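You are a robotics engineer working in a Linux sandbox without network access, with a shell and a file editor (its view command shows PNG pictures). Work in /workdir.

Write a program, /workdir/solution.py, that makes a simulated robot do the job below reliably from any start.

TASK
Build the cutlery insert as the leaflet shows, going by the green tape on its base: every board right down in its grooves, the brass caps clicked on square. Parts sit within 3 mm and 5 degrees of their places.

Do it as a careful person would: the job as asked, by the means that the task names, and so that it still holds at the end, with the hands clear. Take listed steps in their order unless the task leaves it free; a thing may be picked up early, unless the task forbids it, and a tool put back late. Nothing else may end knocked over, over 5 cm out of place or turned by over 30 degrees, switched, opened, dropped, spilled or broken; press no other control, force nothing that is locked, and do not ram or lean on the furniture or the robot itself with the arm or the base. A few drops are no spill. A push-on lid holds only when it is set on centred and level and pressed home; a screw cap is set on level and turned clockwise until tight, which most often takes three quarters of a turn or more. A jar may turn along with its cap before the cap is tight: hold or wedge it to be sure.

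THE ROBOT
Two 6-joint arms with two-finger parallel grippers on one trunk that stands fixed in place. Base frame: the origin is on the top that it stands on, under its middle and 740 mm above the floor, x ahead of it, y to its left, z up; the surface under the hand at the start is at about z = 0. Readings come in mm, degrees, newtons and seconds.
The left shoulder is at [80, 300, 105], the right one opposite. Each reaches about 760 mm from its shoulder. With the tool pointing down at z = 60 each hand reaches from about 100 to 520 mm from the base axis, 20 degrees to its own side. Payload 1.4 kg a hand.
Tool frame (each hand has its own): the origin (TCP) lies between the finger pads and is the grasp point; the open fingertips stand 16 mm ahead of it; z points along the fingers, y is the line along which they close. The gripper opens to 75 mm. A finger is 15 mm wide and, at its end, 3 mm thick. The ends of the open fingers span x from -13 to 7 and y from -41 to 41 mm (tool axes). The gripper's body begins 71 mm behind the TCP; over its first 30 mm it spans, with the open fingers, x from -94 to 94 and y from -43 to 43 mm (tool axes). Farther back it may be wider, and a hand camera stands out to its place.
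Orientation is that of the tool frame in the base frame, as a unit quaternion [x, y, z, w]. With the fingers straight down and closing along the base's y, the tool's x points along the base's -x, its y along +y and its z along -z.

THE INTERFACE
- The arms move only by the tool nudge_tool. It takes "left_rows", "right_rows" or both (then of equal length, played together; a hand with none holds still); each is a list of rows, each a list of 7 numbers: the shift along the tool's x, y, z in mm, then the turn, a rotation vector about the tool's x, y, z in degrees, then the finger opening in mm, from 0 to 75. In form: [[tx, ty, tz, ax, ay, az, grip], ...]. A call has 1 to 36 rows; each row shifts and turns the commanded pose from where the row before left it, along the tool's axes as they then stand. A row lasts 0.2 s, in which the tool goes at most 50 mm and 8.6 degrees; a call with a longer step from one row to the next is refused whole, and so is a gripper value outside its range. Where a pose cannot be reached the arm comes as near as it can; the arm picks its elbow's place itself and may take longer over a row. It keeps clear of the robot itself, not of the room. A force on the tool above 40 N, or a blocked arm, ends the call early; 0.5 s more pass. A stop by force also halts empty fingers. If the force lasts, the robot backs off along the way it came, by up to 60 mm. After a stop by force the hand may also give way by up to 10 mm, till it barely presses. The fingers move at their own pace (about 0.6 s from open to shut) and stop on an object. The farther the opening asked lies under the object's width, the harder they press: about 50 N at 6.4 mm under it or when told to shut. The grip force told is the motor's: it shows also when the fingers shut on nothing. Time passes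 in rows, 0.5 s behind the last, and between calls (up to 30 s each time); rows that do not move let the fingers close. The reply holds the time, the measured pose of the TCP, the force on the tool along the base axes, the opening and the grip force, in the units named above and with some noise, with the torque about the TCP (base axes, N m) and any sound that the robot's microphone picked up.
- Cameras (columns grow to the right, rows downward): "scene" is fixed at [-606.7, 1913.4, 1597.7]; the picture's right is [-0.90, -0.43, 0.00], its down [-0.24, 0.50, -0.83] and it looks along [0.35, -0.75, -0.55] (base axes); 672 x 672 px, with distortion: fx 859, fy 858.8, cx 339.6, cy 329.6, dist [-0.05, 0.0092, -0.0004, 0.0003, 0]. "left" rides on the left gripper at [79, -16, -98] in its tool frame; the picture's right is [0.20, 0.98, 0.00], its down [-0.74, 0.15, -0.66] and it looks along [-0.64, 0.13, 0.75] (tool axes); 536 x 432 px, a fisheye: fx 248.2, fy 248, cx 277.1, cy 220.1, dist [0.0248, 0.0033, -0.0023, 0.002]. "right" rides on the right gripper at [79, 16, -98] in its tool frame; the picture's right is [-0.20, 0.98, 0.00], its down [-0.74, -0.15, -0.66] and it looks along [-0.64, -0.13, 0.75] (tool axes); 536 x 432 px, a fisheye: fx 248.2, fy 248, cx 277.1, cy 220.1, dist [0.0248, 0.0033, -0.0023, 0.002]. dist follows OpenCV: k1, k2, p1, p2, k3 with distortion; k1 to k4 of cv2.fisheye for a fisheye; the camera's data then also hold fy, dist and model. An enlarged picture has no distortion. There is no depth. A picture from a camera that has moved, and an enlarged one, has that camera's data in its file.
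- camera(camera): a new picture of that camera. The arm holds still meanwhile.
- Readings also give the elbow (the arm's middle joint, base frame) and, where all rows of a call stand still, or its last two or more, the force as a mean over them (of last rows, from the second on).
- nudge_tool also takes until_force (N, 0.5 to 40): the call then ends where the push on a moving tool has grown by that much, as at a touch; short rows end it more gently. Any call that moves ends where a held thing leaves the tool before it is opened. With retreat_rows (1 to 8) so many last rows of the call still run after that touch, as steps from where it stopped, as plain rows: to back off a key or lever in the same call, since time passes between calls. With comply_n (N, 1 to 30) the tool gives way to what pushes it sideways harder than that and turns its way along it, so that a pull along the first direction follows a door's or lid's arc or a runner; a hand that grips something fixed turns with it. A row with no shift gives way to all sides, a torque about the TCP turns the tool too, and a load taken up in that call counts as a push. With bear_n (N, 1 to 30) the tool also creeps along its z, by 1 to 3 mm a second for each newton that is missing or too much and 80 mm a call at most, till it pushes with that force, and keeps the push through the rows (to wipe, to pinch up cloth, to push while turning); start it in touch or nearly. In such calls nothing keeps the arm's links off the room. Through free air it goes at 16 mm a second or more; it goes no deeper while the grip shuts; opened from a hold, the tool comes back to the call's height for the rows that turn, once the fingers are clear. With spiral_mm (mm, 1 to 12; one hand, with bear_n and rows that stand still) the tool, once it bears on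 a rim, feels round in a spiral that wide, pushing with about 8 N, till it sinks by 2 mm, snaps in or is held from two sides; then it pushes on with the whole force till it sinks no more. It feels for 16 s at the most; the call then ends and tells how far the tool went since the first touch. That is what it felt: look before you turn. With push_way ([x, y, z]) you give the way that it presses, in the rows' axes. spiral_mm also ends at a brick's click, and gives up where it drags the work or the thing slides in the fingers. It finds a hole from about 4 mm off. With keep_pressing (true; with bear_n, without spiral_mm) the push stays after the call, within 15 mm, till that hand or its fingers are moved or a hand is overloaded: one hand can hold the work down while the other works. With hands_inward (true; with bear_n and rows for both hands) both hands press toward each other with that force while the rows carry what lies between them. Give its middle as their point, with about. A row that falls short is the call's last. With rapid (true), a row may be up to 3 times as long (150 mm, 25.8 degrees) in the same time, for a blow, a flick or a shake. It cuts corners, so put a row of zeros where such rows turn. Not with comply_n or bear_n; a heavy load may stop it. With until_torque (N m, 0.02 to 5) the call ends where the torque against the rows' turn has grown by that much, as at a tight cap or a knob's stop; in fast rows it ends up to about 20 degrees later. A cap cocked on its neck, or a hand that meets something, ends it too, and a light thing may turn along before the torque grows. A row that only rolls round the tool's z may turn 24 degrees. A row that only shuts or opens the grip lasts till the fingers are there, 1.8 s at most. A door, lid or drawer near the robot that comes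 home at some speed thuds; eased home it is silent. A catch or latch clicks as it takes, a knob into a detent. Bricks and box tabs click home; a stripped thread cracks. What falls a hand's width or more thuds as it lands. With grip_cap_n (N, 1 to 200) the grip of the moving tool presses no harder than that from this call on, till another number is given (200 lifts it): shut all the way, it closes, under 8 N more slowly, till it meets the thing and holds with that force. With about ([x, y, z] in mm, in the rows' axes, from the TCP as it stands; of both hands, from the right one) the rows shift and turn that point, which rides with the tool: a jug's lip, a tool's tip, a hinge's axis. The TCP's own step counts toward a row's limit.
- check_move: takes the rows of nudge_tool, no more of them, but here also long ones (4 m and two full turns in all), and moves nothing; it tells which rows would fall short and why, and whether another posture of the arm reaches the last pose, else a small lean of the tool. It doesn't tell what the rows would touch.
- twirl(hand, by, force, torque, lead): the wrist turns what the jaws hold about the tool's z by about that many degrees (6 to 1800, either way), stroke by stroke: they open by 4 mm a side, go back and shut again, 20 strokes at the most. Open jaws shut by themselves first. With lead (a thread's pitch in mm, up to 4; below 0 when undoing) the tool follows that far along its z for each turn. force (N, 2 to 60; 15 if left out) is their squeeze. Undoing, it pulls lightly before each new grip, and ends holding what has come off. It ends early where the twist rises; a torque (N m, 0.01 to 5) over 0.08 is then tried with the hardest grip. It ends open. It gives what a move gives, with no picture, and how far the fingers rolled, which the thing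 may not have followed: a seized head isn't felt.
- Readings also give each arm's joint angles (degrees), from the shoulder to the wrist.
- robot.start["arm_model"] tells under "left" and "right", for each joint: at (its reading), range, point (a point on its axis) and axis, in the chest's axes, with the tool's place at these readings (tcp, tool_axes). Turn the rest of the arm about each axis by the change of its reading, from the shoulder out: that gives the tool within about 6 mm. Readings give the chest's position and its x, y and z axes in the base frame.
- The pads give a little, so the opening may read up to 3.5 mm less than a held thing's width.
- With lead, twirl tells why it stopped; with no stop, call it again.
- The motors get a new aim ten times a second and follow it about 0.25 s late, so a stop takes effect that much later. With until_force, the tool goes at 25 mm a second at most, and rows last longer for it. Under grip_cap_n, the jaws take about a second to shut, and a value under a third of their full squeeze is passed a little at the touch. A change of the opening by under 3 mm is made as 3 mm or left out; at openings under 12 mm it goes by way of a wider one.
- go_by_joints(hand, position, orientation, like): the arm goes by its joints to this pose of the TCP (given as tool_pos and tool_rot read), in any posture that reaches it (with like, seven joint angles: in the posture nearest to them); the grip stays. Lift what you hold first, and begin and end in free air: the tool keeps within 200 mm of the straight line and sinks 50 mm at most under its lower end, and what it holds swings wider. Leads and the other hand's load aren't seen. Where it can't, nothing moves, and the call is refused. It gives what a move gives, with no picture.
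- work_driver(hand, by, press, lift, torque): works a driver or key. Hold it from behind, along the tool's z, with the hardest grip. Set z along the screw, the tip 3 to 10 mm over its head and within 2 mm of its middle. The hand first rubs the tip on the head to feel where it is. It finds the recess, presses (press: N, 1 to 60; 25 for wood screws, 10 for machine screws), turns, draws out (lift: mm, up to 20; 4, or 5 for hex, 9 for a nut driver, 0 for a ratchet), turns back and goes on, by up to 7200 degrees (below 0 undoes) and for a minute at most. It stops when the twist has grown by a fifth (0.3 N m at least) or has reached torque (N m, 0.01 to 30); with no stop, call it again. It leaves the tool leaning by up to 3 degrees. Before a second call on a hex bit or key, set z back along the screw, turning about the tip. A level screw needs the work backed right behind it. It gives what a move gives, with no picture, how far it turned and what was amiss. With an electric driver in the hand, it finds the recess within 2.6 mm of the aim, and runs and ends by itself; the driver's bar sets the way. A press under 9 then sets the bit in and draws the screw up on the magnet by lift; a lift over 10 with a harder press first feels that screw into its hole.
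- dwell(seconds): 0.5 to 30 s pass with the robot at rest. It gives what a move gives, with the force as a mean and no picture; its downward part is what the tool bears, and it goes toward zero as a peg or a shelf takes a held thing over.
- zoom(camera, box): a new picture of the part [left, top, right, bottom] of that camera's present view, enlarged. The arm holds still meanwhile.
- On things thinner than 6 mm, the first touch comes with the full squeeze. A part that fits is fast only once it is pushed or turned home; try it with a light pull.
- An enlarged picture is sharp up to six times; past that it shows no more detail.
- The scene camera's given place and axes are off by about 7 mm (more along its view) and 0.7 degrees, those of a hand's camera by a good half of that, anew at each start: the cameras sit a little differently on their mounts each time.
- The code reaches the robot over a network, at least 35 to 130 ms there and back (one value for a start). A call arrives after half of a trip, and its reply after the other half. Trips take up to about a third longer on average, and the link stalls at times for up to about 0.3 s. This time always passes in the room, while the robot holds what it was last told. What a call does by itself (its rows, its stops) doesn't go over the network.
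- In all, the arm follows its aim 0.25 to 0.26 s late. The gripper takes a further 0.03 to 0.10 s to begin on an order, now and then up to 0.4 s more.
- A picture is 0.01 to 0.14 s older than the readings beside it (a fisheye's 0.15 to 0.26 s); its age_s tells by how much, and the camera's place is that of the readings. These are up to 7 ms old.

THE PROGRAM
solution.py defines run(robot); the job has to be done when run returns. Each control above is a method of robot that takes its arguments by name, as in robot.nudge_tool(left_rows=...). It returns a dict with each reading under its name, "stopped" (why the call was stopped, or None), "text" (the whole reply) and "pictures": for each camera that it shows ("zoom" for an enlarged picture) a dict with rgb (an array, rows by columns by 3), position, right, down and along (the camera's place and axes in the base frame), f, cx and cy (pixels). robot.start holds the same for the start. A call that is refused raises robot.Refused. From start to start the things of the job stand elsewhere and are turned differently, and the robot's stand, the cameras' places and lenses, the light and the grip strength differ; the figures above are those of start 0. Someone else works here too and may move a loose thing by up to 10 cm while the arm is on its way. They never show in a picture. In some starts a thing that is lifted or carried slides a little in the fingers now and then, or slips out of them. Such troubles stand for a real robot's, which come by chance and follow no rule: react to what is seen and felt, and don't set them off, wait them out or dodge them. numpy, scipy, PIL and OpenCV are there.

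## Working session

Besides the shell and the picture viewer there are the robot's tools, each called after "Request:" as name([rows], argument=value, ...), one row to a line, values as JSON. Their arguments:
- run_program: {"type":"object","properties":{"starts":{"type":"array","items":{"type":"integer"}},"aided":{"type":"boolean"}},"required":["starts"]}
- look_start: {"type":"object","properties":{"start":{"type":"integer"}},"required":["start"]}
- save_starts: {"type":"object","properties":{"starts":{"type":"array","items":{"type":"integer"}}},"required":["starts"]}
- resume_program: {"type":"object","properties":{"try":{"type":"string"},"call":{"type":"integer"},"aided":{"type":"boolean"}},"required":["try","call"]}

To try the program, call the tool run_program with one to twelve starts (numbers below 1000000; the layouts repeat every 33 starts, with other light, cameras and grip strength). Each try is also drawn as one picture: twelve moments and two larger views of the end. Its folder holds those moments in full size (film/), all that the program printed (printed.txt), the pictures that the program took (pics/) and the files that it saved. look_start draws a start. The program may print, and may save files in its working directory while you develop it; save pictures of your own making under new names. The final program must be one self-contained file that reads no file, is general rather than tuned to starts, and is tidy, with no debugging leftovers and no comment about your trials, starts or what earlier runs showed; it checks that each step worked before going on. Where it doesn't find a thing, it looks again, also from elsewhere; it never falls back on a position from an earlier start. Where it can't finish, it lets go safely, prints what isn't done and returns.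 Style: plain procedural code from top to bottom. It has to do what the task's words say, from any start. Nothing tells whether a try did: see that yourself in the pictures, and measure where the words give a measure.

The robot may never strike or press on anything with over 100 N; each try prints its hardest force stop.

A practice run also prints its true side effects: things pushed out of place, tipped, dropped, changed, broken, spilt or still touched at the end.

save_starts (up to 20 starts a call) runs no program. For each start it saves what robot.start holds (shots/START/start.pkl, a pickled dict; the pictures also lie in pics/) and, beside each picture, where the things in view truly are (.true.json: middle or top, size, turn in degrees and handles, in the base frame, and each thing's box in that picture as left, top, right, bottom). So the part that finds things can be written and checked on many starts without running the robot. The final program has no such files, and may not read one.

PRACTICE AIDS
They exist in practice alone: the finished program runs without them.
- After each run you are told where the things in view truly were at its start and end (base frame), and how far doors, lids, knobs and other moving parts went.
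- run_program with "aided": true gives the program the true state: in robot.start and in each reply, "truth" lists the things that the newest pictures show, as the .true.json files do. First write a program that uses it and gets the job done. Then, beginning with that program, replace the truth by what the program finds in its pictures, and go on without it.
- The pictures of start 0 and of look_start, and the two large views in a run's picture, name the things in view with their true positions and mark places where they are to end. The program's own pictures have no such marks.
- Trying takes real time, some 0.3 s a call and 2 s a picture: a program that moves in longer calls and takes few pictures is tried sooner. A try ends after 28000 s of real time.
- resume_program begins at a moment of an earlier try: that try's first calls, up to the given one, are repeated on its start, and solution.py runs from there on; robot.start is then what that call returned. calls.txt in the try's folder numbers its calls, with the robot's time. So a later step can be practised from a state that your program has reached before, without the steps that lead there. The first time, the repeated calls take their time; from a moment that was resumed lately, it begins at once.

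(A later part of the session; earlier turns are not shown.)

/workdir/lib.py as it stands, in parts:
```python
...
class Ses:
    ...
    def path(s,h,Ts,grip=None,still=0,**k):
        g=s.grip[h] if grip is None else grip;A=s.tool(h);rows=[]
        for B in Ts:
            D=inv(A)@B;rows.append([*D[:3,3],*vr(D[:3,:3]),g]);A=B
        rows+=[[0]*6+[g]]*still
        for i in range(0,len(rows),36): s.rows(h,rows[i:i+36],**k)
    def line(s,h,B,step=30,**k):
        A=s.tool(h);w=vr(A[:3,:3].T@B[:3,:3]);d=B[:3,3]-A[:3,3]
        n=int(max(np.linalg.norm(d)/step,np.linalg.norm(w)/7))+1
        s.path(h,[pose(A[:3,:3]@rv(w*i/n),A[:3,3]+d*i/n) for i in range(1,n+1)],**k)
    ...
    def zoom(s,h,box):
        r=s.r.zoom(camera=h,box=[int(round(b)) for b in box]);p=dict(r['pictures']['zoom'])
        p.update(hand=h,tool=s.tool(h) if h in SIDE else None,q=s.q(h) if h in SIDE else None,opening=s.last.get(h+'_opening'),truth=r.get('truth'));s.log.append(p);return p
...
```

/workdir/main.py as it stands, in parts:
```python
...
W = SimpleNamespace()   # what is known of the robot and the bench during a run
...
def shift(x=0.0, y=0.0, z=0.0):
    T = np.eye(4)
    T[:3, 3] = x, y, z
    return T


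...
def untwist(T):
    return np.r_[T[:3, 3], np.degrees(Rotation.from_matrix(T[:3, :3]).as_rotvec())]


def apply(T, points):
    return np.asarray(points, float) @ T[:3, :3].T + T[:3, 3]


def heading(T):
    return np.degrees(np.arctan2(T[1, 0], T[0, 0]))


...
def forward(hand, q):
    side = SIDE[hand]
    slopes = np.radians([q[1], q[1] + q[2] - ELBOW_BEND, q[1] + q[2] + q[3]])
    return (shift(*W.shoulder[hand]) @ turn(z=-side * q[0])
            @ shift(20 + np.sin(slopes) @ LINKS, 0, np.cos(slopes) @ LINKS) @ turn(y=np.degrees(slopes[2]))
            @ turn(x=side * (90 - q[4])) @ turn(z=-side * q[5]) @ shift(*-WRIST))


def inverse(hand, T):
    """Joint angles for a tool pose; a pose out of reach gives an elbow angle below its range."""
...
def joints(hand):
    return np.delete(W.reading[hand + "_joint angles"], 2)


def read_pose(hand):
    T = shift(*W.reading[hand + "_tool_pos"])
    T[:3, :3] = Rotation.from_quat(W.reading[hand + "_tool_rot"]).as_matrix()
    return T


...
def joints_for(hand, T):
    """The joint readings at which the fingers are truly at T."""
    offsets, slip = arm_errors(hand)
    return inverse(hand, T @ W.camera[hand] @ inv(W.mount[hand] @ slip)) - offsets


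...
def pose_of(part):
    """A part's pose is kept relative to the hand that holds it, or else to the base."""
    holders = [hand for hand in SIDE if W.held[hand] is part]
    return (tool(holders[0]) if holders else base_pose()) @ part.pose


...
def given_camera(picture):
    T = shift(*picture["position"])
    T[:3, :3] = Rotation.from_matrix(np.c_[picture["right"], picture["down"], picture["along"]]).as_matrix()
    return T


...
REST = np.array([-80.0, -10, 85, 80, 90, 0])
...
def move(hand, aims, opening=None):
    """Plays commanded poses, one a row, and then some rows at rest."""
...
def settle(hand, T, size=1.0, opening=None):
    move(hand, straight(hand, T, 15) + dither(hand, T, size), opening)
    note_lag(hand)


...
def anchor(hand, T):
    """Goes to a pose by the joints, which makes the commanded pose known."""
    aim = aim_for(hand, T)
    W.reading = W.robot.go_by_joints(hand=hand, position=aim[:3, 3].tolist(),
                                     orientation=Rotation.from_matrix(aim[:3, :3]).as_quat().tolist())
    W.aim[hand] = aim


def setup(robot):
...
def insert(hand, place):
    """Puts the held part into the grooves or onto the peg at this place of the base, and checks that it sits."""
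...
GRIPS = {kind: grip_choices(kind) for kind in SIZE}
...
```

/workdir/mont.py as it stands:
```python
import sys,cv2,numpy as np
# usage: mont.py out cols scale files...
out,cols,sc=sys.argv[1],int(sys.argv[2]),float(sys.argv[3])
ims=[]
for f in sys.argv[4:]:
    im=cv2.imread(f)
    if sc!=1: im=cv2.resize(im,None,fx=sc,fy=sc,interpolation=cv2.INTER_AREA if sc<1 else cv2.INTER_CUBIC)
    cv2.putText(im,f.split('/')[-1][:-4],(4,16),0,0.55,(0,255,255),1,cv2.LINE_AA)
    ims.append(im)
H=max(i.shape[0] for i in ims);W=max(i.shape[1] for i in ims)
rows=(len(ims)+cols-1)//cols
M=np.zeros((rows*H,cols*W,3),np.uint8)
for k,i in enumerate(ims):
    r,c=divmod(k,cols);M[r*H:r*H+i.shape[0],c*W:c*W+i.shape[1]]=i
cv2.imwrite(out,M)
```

View /tmp/m.png

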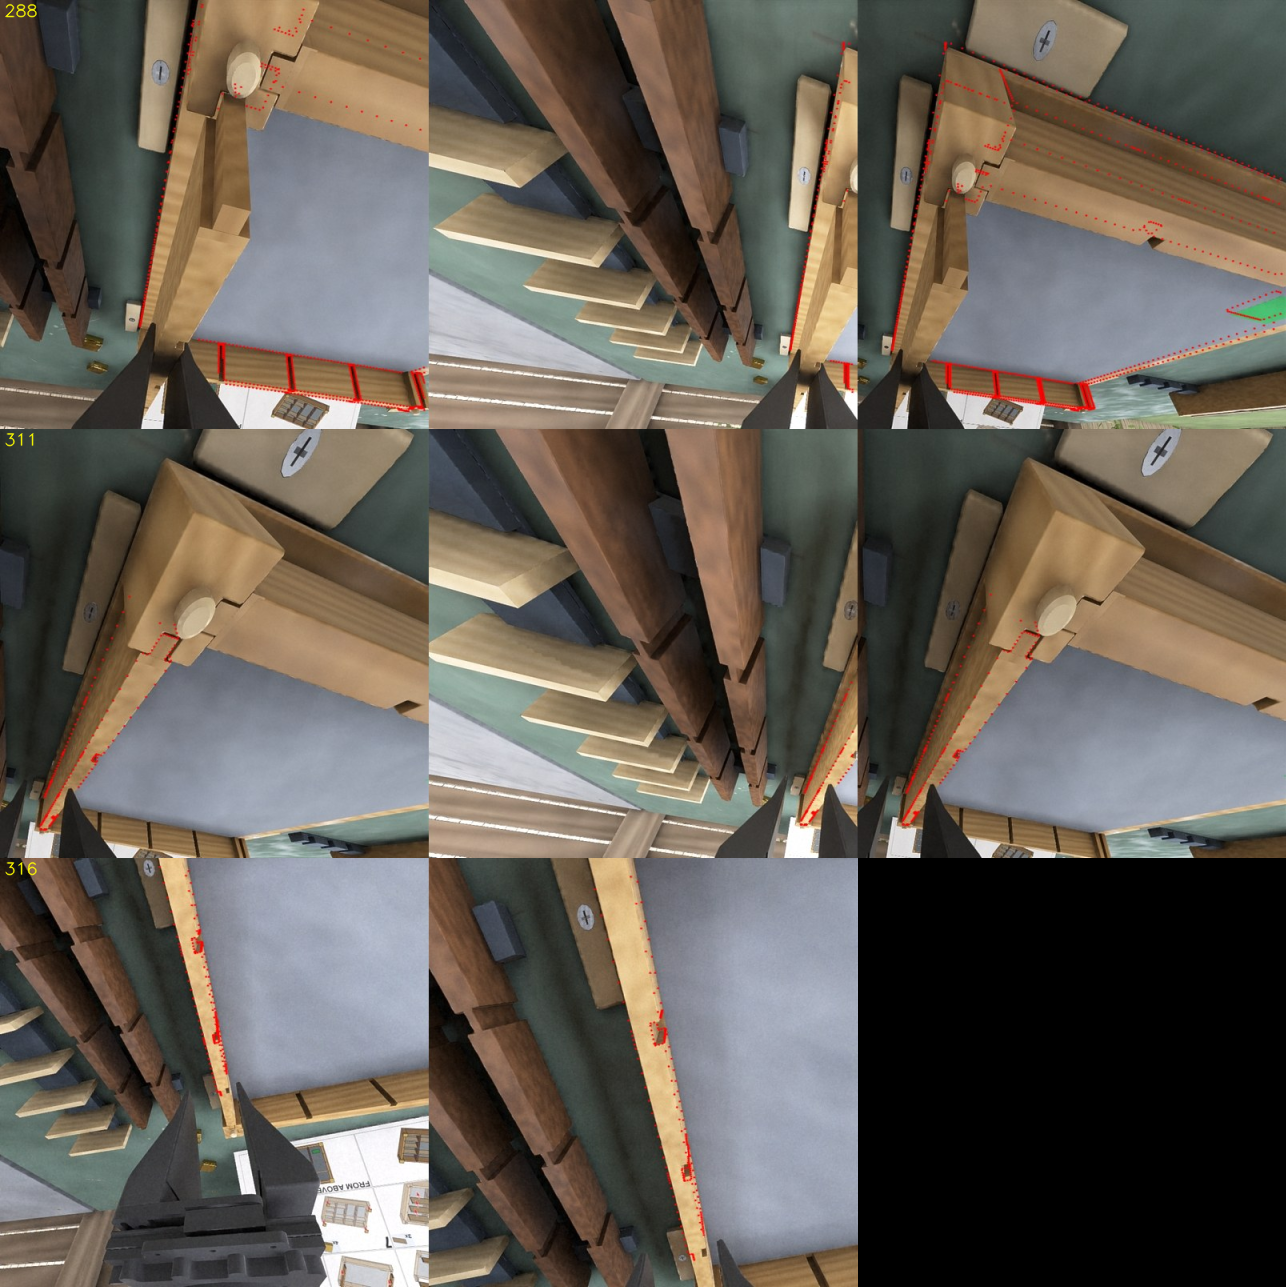

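```bash
cd /workdir
cp solution.py sol_full.py
cat > solution.py <<'E'
import sys; sys.path.insert(0,'/workdir')
import main,pickle
from main import *
import dev
def run(robot):
    setup(robot)
    out=[]
    for hand,q0 in (("left",np.array([25.,10,85,82,90,20])),("right",np.array([-10.,30,60,75,100,-40]))):
        anchor(hand,forward(hand,q0))
        d=np.r_[np.arange(0,2.01,0.2),np.arange(1.8,-2.01,-0.2),np.arange(-1.8,0.01,0.2),0,0,0,0.6,0.6,0.3,0.0,0.3,0.6,0.9,-0.9,0]
        for x in d:
            q=q0+x*np.array([1,-1,1,1,1,1])
            move(hand,[forward(hand,q)])
            out.append((hand,q,joints(hand).copy(),inverse(hand,read_pose(hand)),W.reading['t'],W.reading[hand+'_contact_force']))
        anchor(hand,forward(hand,REST))
    pickle.dump(out,open('fr.pkl','wb'))
    print(robot.start['pictures']['scene'].keys())
    c=robot.start['pictures']['scene']
    T=given_camera(c);p=apply(inv(T),(340,50,30));u=np.array([c['cx'],c['cy']])+c['f']*p[:2]/p[2];h=c['f']*220/p[2]
    r=robot.zoom(camera='scene',box=[int(u[0]-h),int(u[1]-h),int(u[0]+h),int(u[1]+h)]);print(r['text'],{k:v for k,v in r['pictures']['zoom'].items() if k!='rgb'})
E
```

```text
(no output)
```

Request:
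run_program(starts=[2,3,13,7], aided=true)

```text
start 2: the program ran to its end; ended at 135 s after 111 calls; force stops 0; side effects: none; picture: runs/018_start2/film.png
truly, at the start (base frame, mm): long oak wall middle [365.0, 312.0, 29.0], turned 0.0 degrees; short oak wall middle [320.0, 398.0, 29.0], turned 0.0 degrees; long oak wall middle [365.0, 355.0, 29.0], turned 0.0 degrees; short oak wall middle [320.0, 441.0, 29.0], turned 0.0 degrees; walnut divider middle [320.0, 484.0, 27.0], turned 0.0 degrees; walnut divider middle [320.0, -212.0, 27.0], turned 0.0 degrees; walnut divider middle [320.0, -255.0, 27.0], turned 0.0 degrees; beech slat middle [210.0, -345.0, 27.0], turned -90.0 degrees; beech slat middle [254.0, -345.0, 27.0], turned -90.0 degrees; beech slat middle [298.0, -345.0, 27.0], turned -90.0 degrees; beech slat middle [342.0, -345.0, 27.0], turned -90.0 degrees; beech slat middle [386.0, -345.0, 27.0], turned -90.0 degrees; beech slat middle [430.0, -345.0, 27.0], turned -90.0 degrees; beech slat middle [474.0, -345.0, 27.0], turned -90.0 degrees; brass corner cap middle [618.0, 404.0, 6.0], turned -142.0 degrees; brass corner cap middle [431.0, 535.0, 6.0], turned -57.0 degrees
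truly, at the end (base frame, mm): long oak wall middle [365.0, 312.0, 29.0], turned 0.0 degrees; short oak wall middle [320.0, 398.0, 29.0], turned 0.0 degrees; long oak wall middle [365.0, 355.0, 29.0], turned 0.0 degrees; short oak wall middle [320.0, 441.0, 29.0], turned 0.0 degrees; walnut divider middle [320.0, 484.0, 27.0], turned 0.0 degrees; walnut divider middle [320.0, -212.0, 27.0], turned 0.0 degrees; walnut divider middle [320.0, -255.0, 27.0], turned 0.0 degrees; beech slat middle [210.0, -345.0, 27.0], turned -90.0 degrees; beech slat middle [254.0, -345.0, 27.0], turned -90.0 degrees; beech slat middle [298.0, -345.0, 27.0], turned -90.0 degrees; beech slat middle [342.0, -345.0, 27.0], turned -90.0 degrees; beech slat middle [386.0, -345.0, 27.0], turned -90.0 degrees; beech slat middle [430.0, -345.0, 27.0], turned -90.0 degrees; beech slat middle [474.0, -345.0, 27.0], turned -90.0 degrees; brass corner cap middle [618.0, 404.0, 6.0], turned -142.0 degrees; brass corner cap middle [431.0, 535.0, 6.0], turned -57.0 degrees
dict_keys(['position', 'right', 'down', 'along', 'f', 'cx', 'cy', 'fy', 'dist', 'model', 'age_s', 'rgb'])
3.32 times; it has an f, cx and cy of its own {'position': array([-90.5,   6. , 620.5]), 'right': array([ 0.09, -1.  ,  0.  ]), 'down': array([-0.87, -0.07, -0.49]), 'along': array([ 0.49,  0.04, -0.87]), 'f': 1093.0, 'cx': 348.2, 'cy': 474.5, 'age_s': 0.113}

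start 3: the program ran to its end; ended at 131 s after 111 calls; force stops 0; side effects: none; picture: runs/018_start3/film.png
truly, at the start (base frame, mm): long oak wall middle [365.0, 412.0, 29.0], turned 0.0 degrees; short oak wall middle [320.0, 498.0, 29.0], turned 0.0 degrees; long oak wall middle [365.0, 455.0, 29.0], turned 0.0 degrees; short oak wall middle [320.0, 541.0, 29.0], turned 0.0 degrees; walnut divider middle [147.0, 627.0, 23.0], turned -1.0 degrees; walnut divider middle [320.0, -112.0, 27.0], turned 0.0 degrees; walnut divider middle [320.0, -155.0, 27.0], turned 0.0 degrees; beech slat middle [210.0, -245.0, 27.0], turned -90.0 degrees; beech slat middle [254.0, -245.0, 27.0], turned -90.0 degrees; beech slat middle [298.0, -245.0, 27.0], turned -90.0 degrees; beech slat middle [342.0, -245.0, 27.0], turned -90.0 degrees; beech slat middle [386.0, -245.0, 27.0], turned -90.0 degrees; beech slat middle [430.0, -245.0, 27.0], turned -90.0 degrees; beech slat middle [474.0, -245.0, 27.0], turned -90.0 degrees; brass corner cap middle [594.0, 529.0, 6.0], turned -152.0 degrees; brass corner cap middle [564.0, 614.0, 6.0], turned 12.0 degrees
truly, at the end (base frame, mm): long oak wall middle [365.0, 412.0, 29.0], turned 0.0 degrees; short oak wall middle [320.0, 498.0, 29.0], turned 0.0 degrees; long oak wall middle [365.0, 455.0, 29.0], turned 0.0 degrees; short oak wall middle [320.0, 541.0, 29.0], turned 0.0 degrees; walnut divider middle [147.0, 627.0, 23.0], turned -1.0 degrees; walnut divider middle [320.0, -112.0, 27.0], turned 0.0 degrees; walnut divider middle [320.0, -155.0, 27.0], turned 0.0 degrees; beech slat middle [210.0, -245.0, 27.0], turned -90.0 degrees; beech slat middle [386.0, -245.0, 27.0], turned -90.0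 degrees; beech slat middle [430.0, -245.0, 27.0], turned -90.0 degrees; beech slat middle [474.0, -245.0, 27.0], turned -90.0 degrees; brass corner cap middle [594.0, 529.0, 6.0], turned -152.0 degrees; brass corner cap middle [564.0, 614.0, 6.0], turned 12.0 degrees; brass corner cap middle [651.0, -151.0, 6.0], turned -130.0 degrees; brass corner cap middle [563.0, -161.0, 6.0], turned 136.0 degrees
dict_keys(['position', 'right', 'down', 'along', 'f', 'cx', 'cy', 'fy', 'dist', 'model', 'age_s', 'rgb'])
4.19 times; it has an f, cx and cy of its own {'position': array([ -517.1, -1518.6,  1581.7]), 'right': array([ 0.91, -0.42,  0.  ]), 'down': array([-0.27, -0.57, -0.78]), 'along': array([ 0.33,  0.7 , -0.63]), 'f': 3600.4, 'cx': 168.3, 'cy': 212.4, 'age_s': 0.081}

start 13: the program ran to its end; ended at 138 s after 111 calls; force stops 0; side effects: none; picture: runs/018_start13/film.png
truly, at the start (base frame, mm): long oak wall middle [365.0, 212.0, 29.0], turned 0.0 degrees; short oak wall middle [320.0, 298.0, 29.0], turned 0.0 degrees; long oak wall middle [365.0, 255.0, 29.0], turned 0.0 degrees; short oak wall middle [320.0, 341.0, 29.0], turned 0.0 degrees; walnut divider middle [254.0, 478.0, 23.0], turned 5.0 degrees; walnut divider middle [320.0, -312.0, 27.0], turned 0.0 degrees; walnut divider middle [320.0, -355.0, 27.0], turned 0.0 degrees; beech slat middle [210.0, -445.0, 27.0], turned -90.0 degrees; beech slat middle [254.0, -445.0, 27.0], turned -90.0 degrees; beech slat middle [298.0, -445.0, 27.0], turned -90.0 degrees; beech slat middle [342.0, -445.0, 27.0], turned -90.0 degrees; beech slat middle [386.0, -445.0, 27.0], turned -90.0 degrees; beech slat middle [430.0, -445.0, 27.0], turned -90.0 degrees; beech slat middle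 [474.0, -445.0, 27.0], turned -90.0 degrees; brass corner cap middle [580.0, 337.0, 6.0], turned -41.0 degrees; brass corner cap middle [330.0, 413.0, 6.0], turned -58.0 degrees
truly, at the end (base frame, mm): long oak wall middle [365.0, 212.0, 29.0], turned 0.0 degrees; short oak wall middle [320.0, 298.0, 29.0], turned 0.0 degrees; long oak wall middle [365.0, 255.0, 29.0], turned 0.0 degrees; short oak wall middle [320.0, 341.0, 29.0], turned 0.0 degrees; walnut divider middle [254.0, 478.0, 23.0], turned 5.0 degrees; walnut divider middle [320.0, -312.0, 27.0], turned 0.0 degrees; walnut divider middle [320.0, -355.0, 27.0], turned 0.0 degrees; beech slat middle [210.0, -445.0, 27.0], turned -90.0 degrees; beech slat middle [254.0, -445.0, 27.0], turned -90.0 degrees; beech slat middle [298.0, -445.0, 27.0], turned -90.0 degrees; beech slat middle [342.0, -445.0, 27.0], turned -90.0 degrees; beech slat middle [386.0, -445.0, 27.0], turned -90.0 degrees; beech slat middle [430.0, -445.0, 27.0], turned -90.0 degrees; beech slat middle [474.0, -445.0, 27.0], turned -90.0 degrees; brass corner cap middle [580.0, 337.0, 6.0], turned -41.0 degrees; brass corner cap middle [330.0, 413.0, 6.0], turned -58.0 degrees
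dict_keys(['position', 'right', 'down', 'along', 'f', 'cx', 'cy', 'fy', 'dist', 'model', 'age_s', 'rgb'])
4.94 times; it has an f, cx and cy of its own {'position': array([ -951.6, -2108. ,  1189.1]), 'right': array([ 0.85, -0.52,  0.  ]), 'down': array([-0.21, -0.35, -0.91]), 'along': array([ 0.48,  0.78, -0.41]), 'f': 4239.8, 'cx': 378.5, 'cy': 289.4, 'age_s': 0.033}

start 7: the program ran to its end; ended at 132 s after 111 calls; force stops 0; side effects: none; picture: runs/018_start7/film.png
truly, at the start (base frame, mm): long oak wall middle [365.0, 162.0, 29.0], turned 0.0 degrees; short oak wall middle [320.0, 248.0, 29.0], turned 0.0 degrees; long oak wall middle [365.0, 205.0, 29.0], turned 0.0 degrees; short oak wall middle [320.0, 291.0, 29.0], turned 0.0 degrees; walnut divider middle [263.0, 332.0, 26.0], turned -3.0 degrees; walnut divider middle [320.0, -362.0, 27.0], turned 0.0 degrees; walnut divider middle [320.0, -405.0, 27.0], turned 0.0 degrees; beech slat middle [210.0, -495.0, 27.0], turned -90.0 degrees; beech slat middle [254.0, -495.0, 27.0], turned -90.0 degrees; beech slat middle [298.0, -495.0, 27.0], turned -90.0 degrees; beech slat middle [342.0, -495.0, 27.0], turned -90.0 degrees; beech slat middle [386.0, -495.0, 27.0], turned -90.0 degrees; beech slat middle [430.0, -495.0, 27.0], turned -90.0 degrees; beech slat middle [474.0, -495.0, 27.0], turned -90.0 degrees; brass corner cap middle [629.0, 190.0, 6.0], turned -28.0 degrees; brass corner cap middle [502.0, 290.0, 6.0], turned -8.0 degrees
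truly, at the end (base frame, mm): long oak wall middle [365.0, 162.0, 29.0], turned 0.0 degrees; short oak wall middle [320.0, 248.0, 29.0], turned 0.0 degrees; long oak wall middle [365.0, 205.0, 29.0], turned 0.0 degrees; short oak wall middle [320.0, 291.0, 29.0], turned 0.0 degrees; walnut divider middle [263.0, 332.0, 26.0], turned -3.0 degrees; walnut divider middle [320.0, -362.0, 27.0], turned 0.0 degrees; walnut divider middle [320.0, -405.0, 27.0], turned 0.0 degrees; beech slat middle [210.0, -495.0, 27.0], turned -90.0 degrees; beech slat middle [254.0, -495.0, 27.0], turned -90.0 degrees; beech slat middle [298.0, -495.0, 27.0], turned -90.0 degrees; beech slat middle [342.0, -495.0, 27.0], turned -90.0 degrees; beech slat middle [386.0, -495.0, 27.0], turned -90.0 degrees; beech slat middle [430.0, -495.0, 27.0], turned -90.0 degrees; beech slat middle [474.0, -495.0, 27.0], turned -90.0 degrees; brass corner cap middle [629.0, 190.0, 6.0], turned -28.0 degrees; brass corner cap middle [502.0, 290.0, 6.0], turned -8.0 degrees
dict_keys(['position', 'right', 'down', 'along', 'f', 'cx', 'cy', 'fy', 'dist', 'model', 'age_s', 'rgb'])
2.84 times; it has an f, cx and cy of its own {'position': array([-81.2, -13.2, 631.6]), 'right': array([-0.17, -0.99,  0.  ]), 'down': array([-0.78,  0.13, -0.61]), 'along': array([ 0.6 , -0.1 , -0.79]), 'f': 1085.0, 'cx': 539.3, 'cy': 263.3, 'age_s': 0.042}
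```

```bash
cd /workdir && python - <<'E'
import pickle,numpy as np,cv2
np.set_printoptions(precision=2,suppress=True,linewidth=200)
im=np.full((4*2*140,6*210,3),255,np.uint8)
for r,s in enumerate((2,3,13,7)):
    o=pickle.load(open('runs/018_start%d/fr.pkl'%s,'rb'))
    for k,hand in enumerate(('left','right')):
        c=np.array([x[1] for x in o if x[0]==hand]);q=np.array([x[3] for x in o if x[0]==hand])
        for j in range(6):
            pts=np.c_[105+210*j+40*(c[:,j]-c[0,j]),70+140*(2*r+k)-25*(q[:,j]-c[0,j])]
            cv2.polylines(im,[pts[:41].astype(np.int32)],False,(200,0,0),1,cv2.LINE_AA)
            cv2.polylines(im,[pts[40:].astype(np.int32)],False,(0,0,220),1,cv2.LINE_AA)
            cv2.line(im,(25+210*j,120+140*(2*r+k)),(185+210*j,20+140*(2*r+k)),(180,180,180),1)
        sg=np.array([1,-1,1,1,1,1])
        e=(c-q)*sg
        print(s,hand,'fwd',e[8:11].mean(0),'back',e[22:31].mean(0),'sd',e[22:31].std(0))
cv2.imwrite('/tmp/m.png',im)
E
python mont.py /tmp/m2.png 2 0.9 runs/018_start2/pics/*zoom.png runs/018_start3/pics/*zoom.png runs/018_start13/pics/*zoom.png runs/018_start7/pics/*zoom.png
```

```text
2 left fwd [0.2  0.35 0.28 0.05 0.52 0.14] back [-0.06 -0.09 -0.06 -0.29 -0.35 -0.18] sd [0.08 0.11 0.16 0.15 0.1  0.12]
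2 right fwd [ 0.16  0.3   0.08 -0.02  0.19  0.42] back [-0.15 -0.04  0.13 -0.2  -0.26 -0.24] sd [0.06 0.14 0.27 0.22 0.16 0.12]
3 left fwd [ 0.04  0.1  -0.27  0.65  0.34  0.3 ] back [-0.25 -0.22 -0.12 -0.42 -0.38 -0.31] sd [0.09 0.14 0.17 0.11 0.1  0.14]
3 right fwd [0.22 0.3  0.2  0.12 0.29 0.34] back [-0.21 -0.02  0.24 -0.28 -0.39 -0.28] sd [0.07 0.2  0.43 0.32 0.15 0.14]
13 left fwd [0.21 0.29 0.12 0.17 0.47 0.35] back [-0.24 -0.28 -0.23 -0.12 -0.46 -0.38] sd [0.11 0.15 0.19 0.09 0.14 0.17]
13 right fwd [ 0.2   0.37  0.32 -0.14  0.36  0.28] back [-0.16 -0.1   0.03 -0.21 -0.36 -0.15] sd [0.09 0.15 0.33 0.26 0.14 0.18]
7 left fwd [0.11 0.25 0.23 0.27 0.36 0.21] back [-0.17 -0.23 -0.14 -0.2  -0.37 -0.33] sd [0.09 0.12 0.09 0.11 0.15 0.16]
7 right fwd [0.12 0.3  0.04 0.29 0.41 0.32] back [-0.15 -0.03  0.06 -0.33 -0.42 -0.21] sd [0.06 0.14 0.3  0.3  0.12 0.11]
```

View /tmp/m.png

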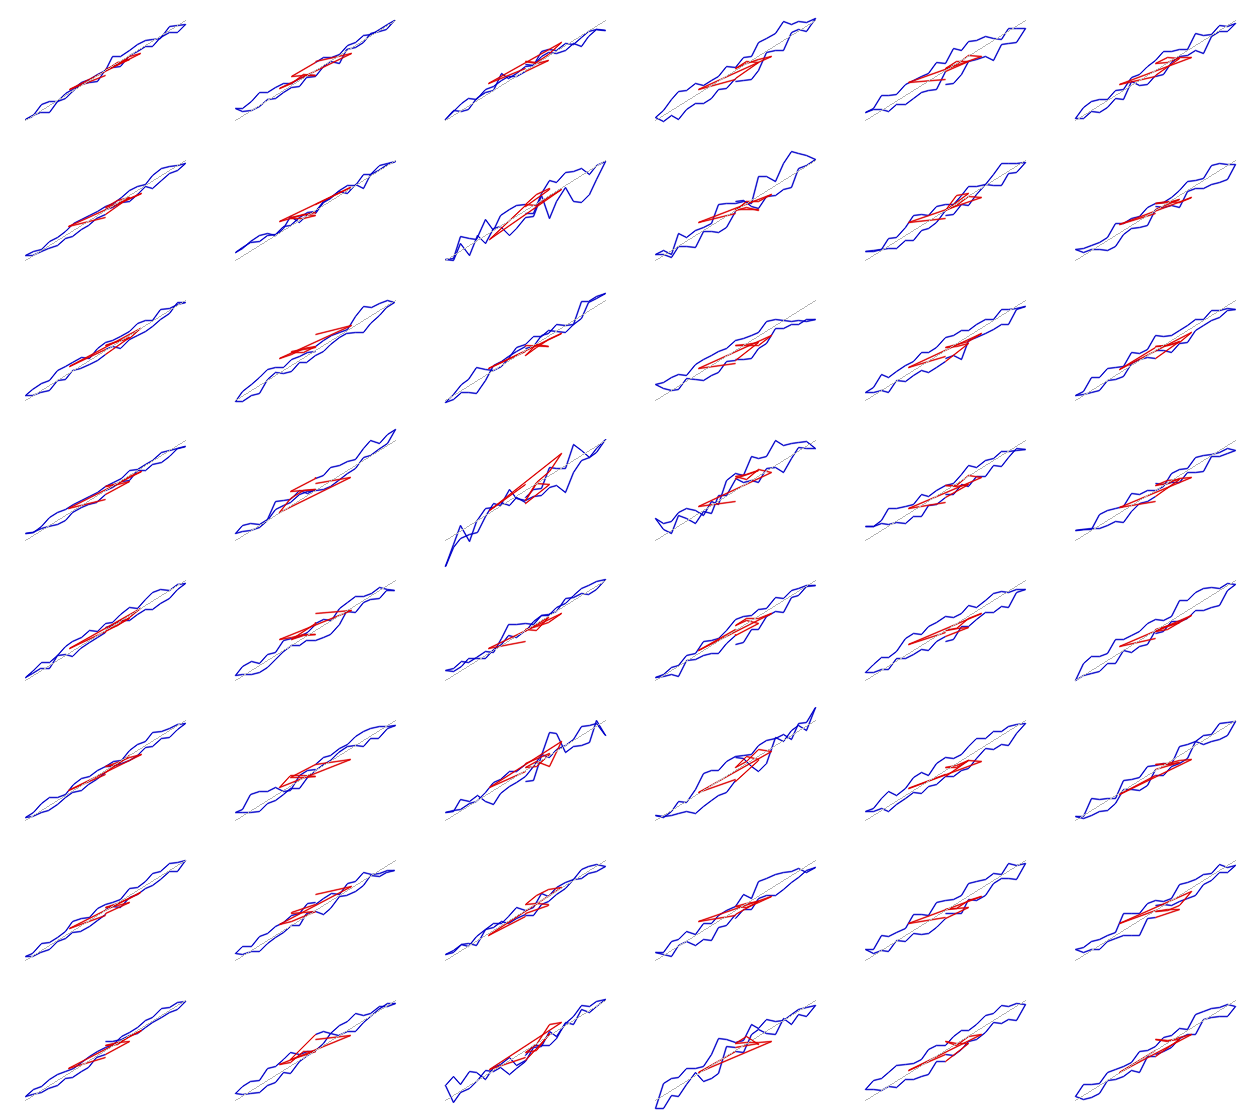

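View /tmp/m2.png

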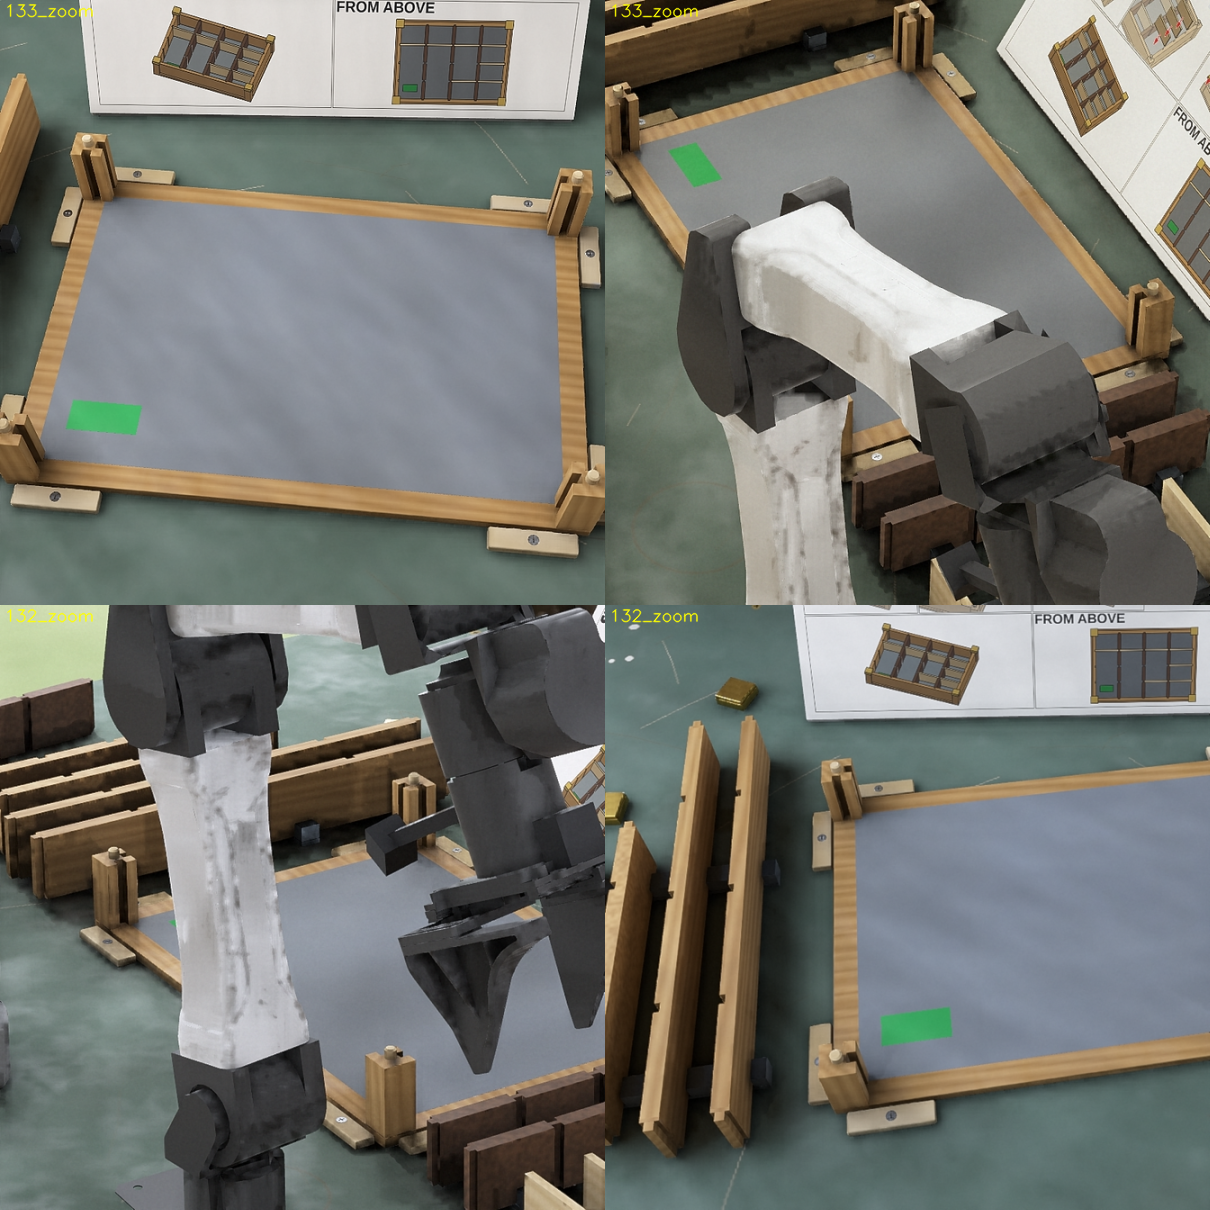

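```bash
cd /workdir && python - <<'E'
import pickle,numpy as np
import main as M
np.set_printoptions(precision=2,suppress=True,linewidth=200)
M.W.shoulder={'left':np.array([60,300,105.]),'right':np.array([60,-300,105.])}
o=pickle.load(open('runs/018_start3/fr.pkl','rb'))
o=[x for x in o if x[0]=='right']
for i,x in enumerate(o):
    if 14<i<31 or i>38:
        A=M.forward('right',x[1]);B=M.forward('right',x[3])
        print(i,round(x[1][0]+10,2),x[3]-x[1],'|',x[2]-x[3],'|',(B-A)[:3,3],M.untwist(M.inv(A)@B)[3:])
E
```

```text
15 1.0 [ 0.02  0.21 -1.08  0.99  0.17  0.3 ] | [-0.02 -0.11  0.18 -0.09  0.03 -0.1 ] | [-0.75 -0.04  3.33] [0.06 0.19 0.26]
16 0.8 [ 0.03  0.16 -0.62  0.55  0.1   0.07] | [ 0.07 -0.06  0.02  0.05 -0.   -0.07] | [-0.22  0.02  1.65] [0.02 0.12 0.02]
17 0.6 [ 0.19  0.1  -0.51  0.64  0.39  0.21] | [ 0.01  0.1  -0.19  0.16 -0.09 -0.01] | [-0.89  0.58  1.77] [ 0.15  0.37 -0.01]
18 0.4 [ 0.05  0.21 -0.6   0.92  0.21  0.27] | [-0.05 -0.01  0.   -0.02 -0.01  0.03] | [-1.85  0.25  1.09] [-0.18  0.53  0.13]
19 0.2 [ 0.11  0.13 -0.48  0.4   0.04 -0.05] | [-0.01 -0.03  0.08  0.    0.06 -0.05] | [0.19 0.64 1.2 ] [-0.01  0.04 -0.17]
20 0.0 [ 0.13 -0.02 -0.42  0.66  0.2  -0.03] | [ 0.07 -0.08  0.02 -0.06  0.1   0.03] | [-1.27  0.63  2.01] [ 0.    0.26 -0.19]
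21 -0.2 [ 0.11 -0.2  -0.14  0.58  0.18  0.19] | [-0.01 -0.   -0.06  0.12  0.02 -0.09] | [-2.02  0.83  1.92] [-0.03  0.26  0.04]
22 -0.4 [ 0.16 -0.24  0.43 -0.19  0.14  0.23] | [ 0.04  0.04 -0.23  0.19  0.06  0.07] | [-0.56  1.05 -0.17] [0.09 0.04 0.08]
23 -0.6 [ 0.2  -0.23 -0.03  0.14  0.44  0.45] | [ 0.    0.03 -0.07  0.06 -0.04 -0.05] | [-0.7   0.67  2.03] [0.39 0.13 0.29]
24 -0.8 [ 0.22 -0.16  0.27 -0.2   0.24  0.16] | [-0.02  0.16 -0.27  0.2   0.06  0.04] | [0.16 1.1  0.13] [ 0.22  0.02 -0.04]
25 -1.0 [ 0.23 -0.16 -0.05  0.19  0.35  0.28] | [ 0.07 -0.04 -0.05  0.01  0.15 -0.08] | [-0.57  1.05  1.53] [0.26 0.15 0.06]
26 -1.2 [ 0.31  0.1  -0.49  0.45  0.47  0.36] | [-0.01 -0.1   0.09 -0.15 -0.07  0.04] | [0.01 1.3  1.73] [0.28 0.26 0.05]
27 -1.4 [ 0.29 -0.02 -0.4   0.49  0.68  0.44] | [ 0.01  0.02 -0.    0.01 -0.08 -0.04] | [-0.81  0.76  2.33] [0.43 0.41 0.15]
28 -1.6 [ 0.14  0.   -0.35  0.36  0.37  0.  ] | [ 0.06 -0.   -0.05  0.04  0.03 -0.  ] | [-0.32  0.14  1.82] [ 0.25  0.21 -0.14]
29 -1.8 [ 0.1   0.07 -0.52  0.48  0.33  0.2 ] | [ 0.   -0.07  0.02  0.02 -0.03 -0.  ] | [-0.43  0.02  2.01] [0.22 0.21 0.11]
30 -2.0 [ 0.27  0.42 -1.05  0.85  0.52  0.37] | [ 0.03 -0.12  0.15 -0.15 -0.02  0.03] | [0.16 0.81 1.9 ] [0.21 0.43 0.09]
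39 -0.2 [-0.29  0.39 -0.1  -0.02 -0.4  -0.24] | [-0.01  0.01  0.    0.02 -0.   -0.06] | [ 0.48 -1.27 -2.58] [-0.45  0.02 -0.01]
40 0.0 [-0.19  0.45 -0.51  0.42 -0.29 -0.27] | [-0.01 -0.05  0.01 -0.02 -0.01 -0.03] | [ 0.13 -0.77 -1.19] [-0.44  0.14 -0.15]
41 0.0 [-0.18  0.48 -0.56  0.44 -0.29 -0.27] | [-0.02 -0.08  0.06 -0.04 -0.01 -0.03] | [ 0.23 -0.77 -1.19] [-0.44  0.14 -0.15]
42 0.0 [-0.18  0.48 -0.56  0.44 -0.29 -0.27] | [-0.02 -0.08  0.06 -0.04 -0.01 -0.03] | [ 0.23 -0.77 -1.19] [-0.44  0.14 -0.15]
43 0.0 [-0.17  0.48 -0.55  0.44 -0.29 -0.25] | [-0.03 -0.08  0.05 -0.04 -0.01 -0.05] | [ 0.23 -0.67 -1.19] [-0.44  0.14 -0.15]
44 0.6 [-0.24  0.54 -0.38  0.19 -0.4  -0.19] | [-0.06 -0.04  0.08 -0.09 -0.   -0.01] | [ 0.71 -0.92 -2.43] [-0.51  0.08 -0.03]
45 0.6 [-0.24  0.54 -0.38  0.19 -0.4  -0.19] | [-0.06 -0.04  0.08 -0.09 -0.   -0.01] | [ 0.71 -0.92 -2.43] [-0.51  0.08 -0.03]
46 0.3 [-0.09  0.27 -0.05  0.31 -0.17  0.07] | [-0.01 -0.07  0.05 -0.01  0.07 -0.07] | [-0.93 -0.01 -1.96] [-0.45  0.32  0.06]
47 0.0 [ 0.13  0.02 -0.41  0.52  0.18  0.19] | [-0.03  0.08 -0.19  0.18 -0.08  0.01] | [-0.77  0.73  1.71] [0.05 0.18 0.04]
48 0.3 [-0.03  0.26 -0.    0.1  -0.11 -0.03] | [ 0.03  0.04 -0.1   0.1   0.01  0.03] | [-0.13  0.09 -1.96] [-0.31  0.21 -0.07]
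49 0.6 [-0.06  0.24  0.14  0.21 -0.02 -0.15] | [-0.04 -0.14  0.16 -0.11 -0.08 -0.05] | [-1.09 -0.32 -2.43] [-0.38  0.45 -0.2 ]
50 0.9 [-0.18 -0.    0.56 -0.21 -0.39 -0.39] | [-0.02 -0.1   0.04 -0.09 -0.01 -0.01] | [-0.84 -0.31 -2.81] [-0.51  0.07 -0.29]
51 -0.9 [ 0.15 -0.38  0.07  0.25  0.16  0.21] | [-0.05 -0.02 -0.07  0.05 -0.06 -0.11] | [-1.4   1.07  2.38] [0.15 0.01 0.08]
52 0.0 [-0.37  0.25  0.23 -0.45 -0.48 -0.45] | [ 0.07  0.05 -0.03  0.05  0.08  0.05] | [ 1.03 -1.87 -2.99] [-0.35 -0.19 -0.11]
```

```bash
cd /workdir && grep -n "^97[0-9]\|^96[0-9]" runs/017_start2/log.txt | cut -c1-420; sed -n 486,494p runs/017_start2/calls.txt; python - <<'E'
import pickle,sys,numpy as np
sys.path.insert(0,'/workdir')
import main as M, dev
from main import *
import glob
print(sorted(glob.glob('runs/017_start2/ck/*')))
vars(W).update(pickle.load(open('runs/017_start2/ck/0494.pkl','rb')))
print(W.state,W.lag,joints('left'))
p=[p for p in W.parts if p.kind=='short wall' and not p.slot]
for q in p: print(pose_of(q)[:3,3],heading(pose_of(q)))
T=pose_of(p[-1])
for c,g in GRIPS['short wall']:
    if abs(untwist(g@shift(z=16))[0]+14)<1 and abs(np.degrees(np.arcsin(g[2,0]))-10)<1:
        for z in (70,32,0): print(z,joints_for('left',shift(z=z)@T@g))
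E
```

```text
808:974 [336] part short wall share 0.89 n 208 sd [0.21 0.49 0.35 0.49 0.27 0.35] 0.76 [-1.59  2.83  5.09 -0.26 -0.53  0.27]
809:974 [337] part short wall share 0.73 n 53 sd [2.28 1.14 0.83 0.79 0.86 1.21] 0.04 [ 1.24 -0.28  3.33  1.08 -0.23 -0.81]
810:974 [338] part short wall share 0.73 n 146 sd [0.25 0.77 0.58 0.51 0.47 0.56] 0.59 [-1.44  3.29  5.62 -0.53  0.04 -0.37]
811:974 [339] part short wall share 0.50 n 36 sd [2.39 2.75 1.92 0.88 0.88 1.31] 0.22 [10.51  1.38  2.46  0.84 -0.37 -0.95]
812:974 [340] part short wall share 0.86 n 146 sd [0.3  0.83 0.6  0.72 0.5  0.73] 0.72 [-1.8   2.09  4.2  -1.05  0.2  -0.81]
813:974 [341] part short wall share 0.72 n 59 sd [1.18 2.44 1.75 0.8  0.84 1.17] 0.25 [-2.22  0.19  2.67  1.13  0.4   0.08]
814:978  STOP t: 978.1|left_tool_pos: [322.2, 31.9, 29.3]|left_tool_rot: [0.981, 0.016, 0.151, -0.123]|left_contact_force: [-0.2, -2.0, 1.0]|left_ft_torque: [0.02, -0.04, -0.02]|left_opening: 31.7|left_gripper_force: 0.0|left_joint angles: [60.9, 24.2, 0.0, 103.5, 56.7, 112.0, -116.4]|left_elbow: [122.1, 187.9, 3  31.70
815:978  TROUBLE the left hand was stopped: stopped in row 8 (left hand): the force on the tool passed its limit at 52 N (the readings are from after the stop); the commanded pose is now the measured one
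486 968.6 s nudge_tool
487 969.9 s nudge_tool
488 974.1 s nudge_tool
489 974.2 s zoom
490 974.4 s zoom
491 978.1 s nudge_tool
492 981.3 s nudge_tool
493 982.1 s go_by_joints
494 983.0 s go_by_joints
['runs/017_start2/ck/0168.pkl', 'runs/017_start2/ck/0292.pkl', 'runs/017_start2/ck/0322.pkl', 'runs/017_start2/ck/0354.pkl', 'runs/017_start2/ck/0440.pkl', 'runs/017_start2/ck/0448.pkl', 'runs/017_start2/ck/0470.pkl', 'runs/017_start2/ck/0494.pkl', 'runs/017_start2/ck/0500.pkl', 'runs/017_start2/ck/0519.pkl', 'runs/017_start2/ck/0539.pkl']
[334.86  54.23   0.14  -0.23  -0.42   0.86   1.86   2.     0.31   0.94  -0.38  -1.36   0.15  -0.09  -0.12   1.38   0.57  -0.56   1.79   2.07   1.04   0.14   0.05  -0.08  -0.39   0.14   0.16] {'left': array([0., 0., 0., 0., 0., 0.]), 'right': array([ 0.06,  0.15, -0.33,  0.07, -0.05,  0.1 ])} [  60.4   19.4   88.3   76.1  110.8 -117.1]
[311.23 449.46  53.73] 0.09413813139424532
[ 336.53 -134.31   58.01] 0.22892655175796164
70 [  67.1    52.66   29.83   90.73   97.42 -113.61]
32 [  67.1    47.93   47.41   77.88   97.42 -113.61]
0 [  67.1    47.15   56.08   69.99   97.42 -113.61]
```

```bash
cd /workdir && ls runs/017_start2/pics | grep json | awk -F_ '$1>960 && $1<990' ; python - <<'E'
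import json,glob
fs=sorted(glob.glob('/workdir/runs/017_start2/pics/*.json'),key=lambda f:int(f.split('/')[-1].split('_')[0]))
import os
for f in fs[-60:]:
    d=json.load(open(f)); print(os.path.basename(f)[:4],[round(x) for x in d['position']],end=' ')
E
sed -n 470,488p runs/017_start2/calls.txt | tr '\n' ';'; grep -n "^9[45][0-9]" runs/017_start2/log.txt | grep -v part | cut -c1-250
```

```text
441_ [179, -161, 170] 443_ [180, -159, 170] 444_ [180, -159, 170] 445_ [180, -159, 170] 447_ [180, -158, 154] 449_ [176, -158, 136] 452_ [175, -156, 182] 453_ [175, -156, 182] 454_ [175, -156, 182] 456_ [182, -162, 174] 457_ [182, -162, 174] 458_ [182, -162, 174] 460_ [184, -156, 176] 461_ [184, -156, 176] 462_ [184, -156, 176] 464_ [187, -169, 177] 465_ [187, -169, 177] 466_ [187, -169, 177] 468_ [182, -158, 172] 469_ [182, -158, 172] 470_ [182, -158, 172] 474_ [183, -162, 151] 476_ [181, -163, 114] 480_ [191, -181, 147] 481_ [191, -181, 147] 482_ [191, -181, 147] 490_ [266, -125, 223] 491_ [266, -125, 223] 499_ [209, 415, 277] 502_ [318, -302, 252] 505_ [189, -43, 249] 508_ [178, -18, 236] 514_ [194, 521, 322] 515_ [194, 521, 322] 519_ [261, -102, 197] 521_ [208, -108, 202] 526_ [233, -154, 267] 531_ [144, -88, 330] 537_ [360, 13, 160] 538_ [360, 13, 160] 545_ [381, -130, 241] 546_ [381, -130, 241] 550_ [403, 67, 275] 552_ [223, -11, 214] 557_ [318, -301, 252] 559_ [179, -16, 237] 564_ [381, -134, 230] 565_ [381, -134, 230] 570_ [358, 50, 209] 576_ [406, -330, 250] 578_ [131, -22, 248] 580_ [306, -146, 299] 585_ [379, -136, 238] 586_ [379, -136, 238] 592_ [270, 17, 217] 597_ [312, -248, 252] 599_ [188, -44, 247] 601_ [78, -163, 268] 607_ [381, -137, 238] 608_ [381, -137, 238] 470 924.1 s go_by_joints;471 926.5 s nudge_tool;472 926.6 s zoom;473 929.7 s nudge_tool;474 929.8 s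 zoom;475 930.7 s nudge_tool;476 931.7 s nudge_tool;477 939.6 s nudge_tool;478 942.0 s nudge_tool;479 942.1 s zoom;480 943.3 s nudge_tool;481 946.8 s nudge_tool;482 947.5 s nudge_tool;483 952.1 s nudge_tool;484 952.2 s zoom;485 964.4 s nudge_tool;486 968.6 s nudge_tool;487 969.9 s nudge_tool;488 974.1 s nudge_tool;797:942  route left 7 3.29 74 [  85.1   24.2   98.4   50.1  122.4 -116.8] [-80. -10.  85.  80.  90.   0.]
798:948  route right 5 4.00 32 [35.6 15.1 72.5 66.8 90.3  5.3] [ 48.   0.  95.  84. 105.  90.]
799:952  candidate short wall 0.922581
806:952  confirm short wall [ 322. -138.] 2.47 [ 338.12 -137.14   52.92] -0.05 hue 0.31 [[(0.19), (0.39), (0.1)], [(0.29), (0.08), (0.12)]]
807:952  plan short wall [ 338.12 -137.14   52.92] left grip [-14.   0. -22.] 10.00 lean 0 to [  0. 188.  58.] 180.00 cost 6.01 14.66
```

```bash
cd /workdir && cat > solution.py <<'E'
def run(robot):
    print(robot.start["text"][:1100])
E
```

```text
(no output)
```

Request:
resume_program(try="017_start2", call=487, aided=true)

```text
start 2: the program ran to its end; ended at 970 s after 0 calls; force stops 0; side effects: none; picture: runs/019_start2/film.png
truly, at the start (base frame, mm): long oak wall middle [365.0, 312.0, 29.0], turned 0.0 degrees; short oak wall middle [320.0, 398.0, 29.0], turned 0.0 degrees; long oak wall middle [365.0, 355.0, 29.0], turned 0.0 degrees; short oak wall middle [320.0, 441.0, 29.0], turned 0.0 degrees; walnut divider middle [320.0, 484.0, 27.0], turned 0.0 degrees; walnut divider middle [320.0, -212.0, 27.0], turned 0.0 degrees; walnut divider middle [320.0, -255.0, 27.0], turned 0.0 degrees; beech slat middle [210.0, -345.0, 27.0], turned -90.0 degrees; beech slat middle [254.0, -345.0, 27.0], turned -90.0 degrees; beech slat middle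 [298.0, -345.0, 27.0], turned -90.0 degrees; beech slat middle [342.0, -345.0, 27.0], turned -90.0 degrees; beech slat middle [386.0, -345.0, 27.0], turned -90.0 degrees; beech slat middle [430.0, -345.0, 27.0], turned -90.0 degrees; beech slat middle [474.0, -345.0, 27.0], turned -90.0 degrees; brass corner cap middle [618.0, 404.0, 6.0], turned -142.0 degrees; brass corner cap middle [431.0, 535.0, 6.0], turned -57.0 degrees
truly, at the end (base frame, mm): long oak wall middle [213.0, 49.0, 33.0], turned -90.0 degrees; short oak wall middle [342.0, -139.0, 33.0], turned 0.0 degrees; long oak wall middle [469.0, 49.0, 33.0], turned 90.0 degrees; short oak wall middle [320.0, 441.0, 29.0], turned 0.0 degrees; walnut divider middle [320.0, 484.0, 27.0], turned 0.0 degrees; walnut divider middle [320.0, -212.0, 27.0], turned 0.0 degrees; walnut divider middle [320.0, -255.0, 27.0], turned 0.0 degrees; beech slat middle [210.0, -345.0, 27.0], turned -90.0 degrees; beech slat middle [254.0, -345.0, 27.0], turned -90.0 degrees; beech slat middle [298.0, -345.0, 27.0], turned -90.0 degrees; beech slat middle [342.0, -345.0, 27.0], turned -90.0 degrees; beech slat middle [386.0, -345.0, 27.0], turned -90.0 degrees; beech slat middle [430.0, -345.0, 27.0], turned -90.0 degrees; beech slat middle [474.0, -345.0, 27.0], turned -90.0 degrees; brass corner cap middle [618.0, 404.0, 6.0], turned -142.0 degrees; brass corner cap middle [431.0, 535.0, 6.0], turned -57.0 degrees
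t: 969.9
left_tool_pos: [331.6, -0.9, 109.9]
left_tool_rot: [0.958, -0.012, 0.28, -0.066]
left_contact_force: [-0.6, -0.2, -0.2]
left_ft_torque: [-0.02, 0.01, -0.05]
left_opening: 31.7
left_gripper_force: 0.0
left_joint angles: [65.4, 16.4, 0.0, 101.1, 54.6, 122.5, -118.3]
left_elbow: [98.9, 214.0, 357.9]
left hand out of reach, approached as far as the arm can: row 1 (row 1: joint 6 at its end (1 is at the shoulder); short by 35.0 mm and 7.0 degrees)
right_tool_pos: [342.9, -581.4, 244.2]
right_tool_rot: [0.456, 0.853, 0.086, 0.241]
right_contact_force: [0.1, 0.5, 0.0]
right_ft_torque: [-0.05, -0.01, -0.01]
right_opening: 74.6
right_gripper_force: 0.0
right_joint angles: [-54.0, 25.5, 0.0, 47.5, 85.3, 69.4, 6.3]
right_elbow: [139.0, -407.9, 343.0]
left joints allow a turn about the tool's z of: [0.0, -240.0]
chest position: [-0.0, 0.1, 105.0]
chest axes: [[1.0, 0.0, 0.0], [0.0, 1.0, 0.0], [0.0, 0.0, 1.0]]
head pan, tilt: [4.9, 60.8]
```

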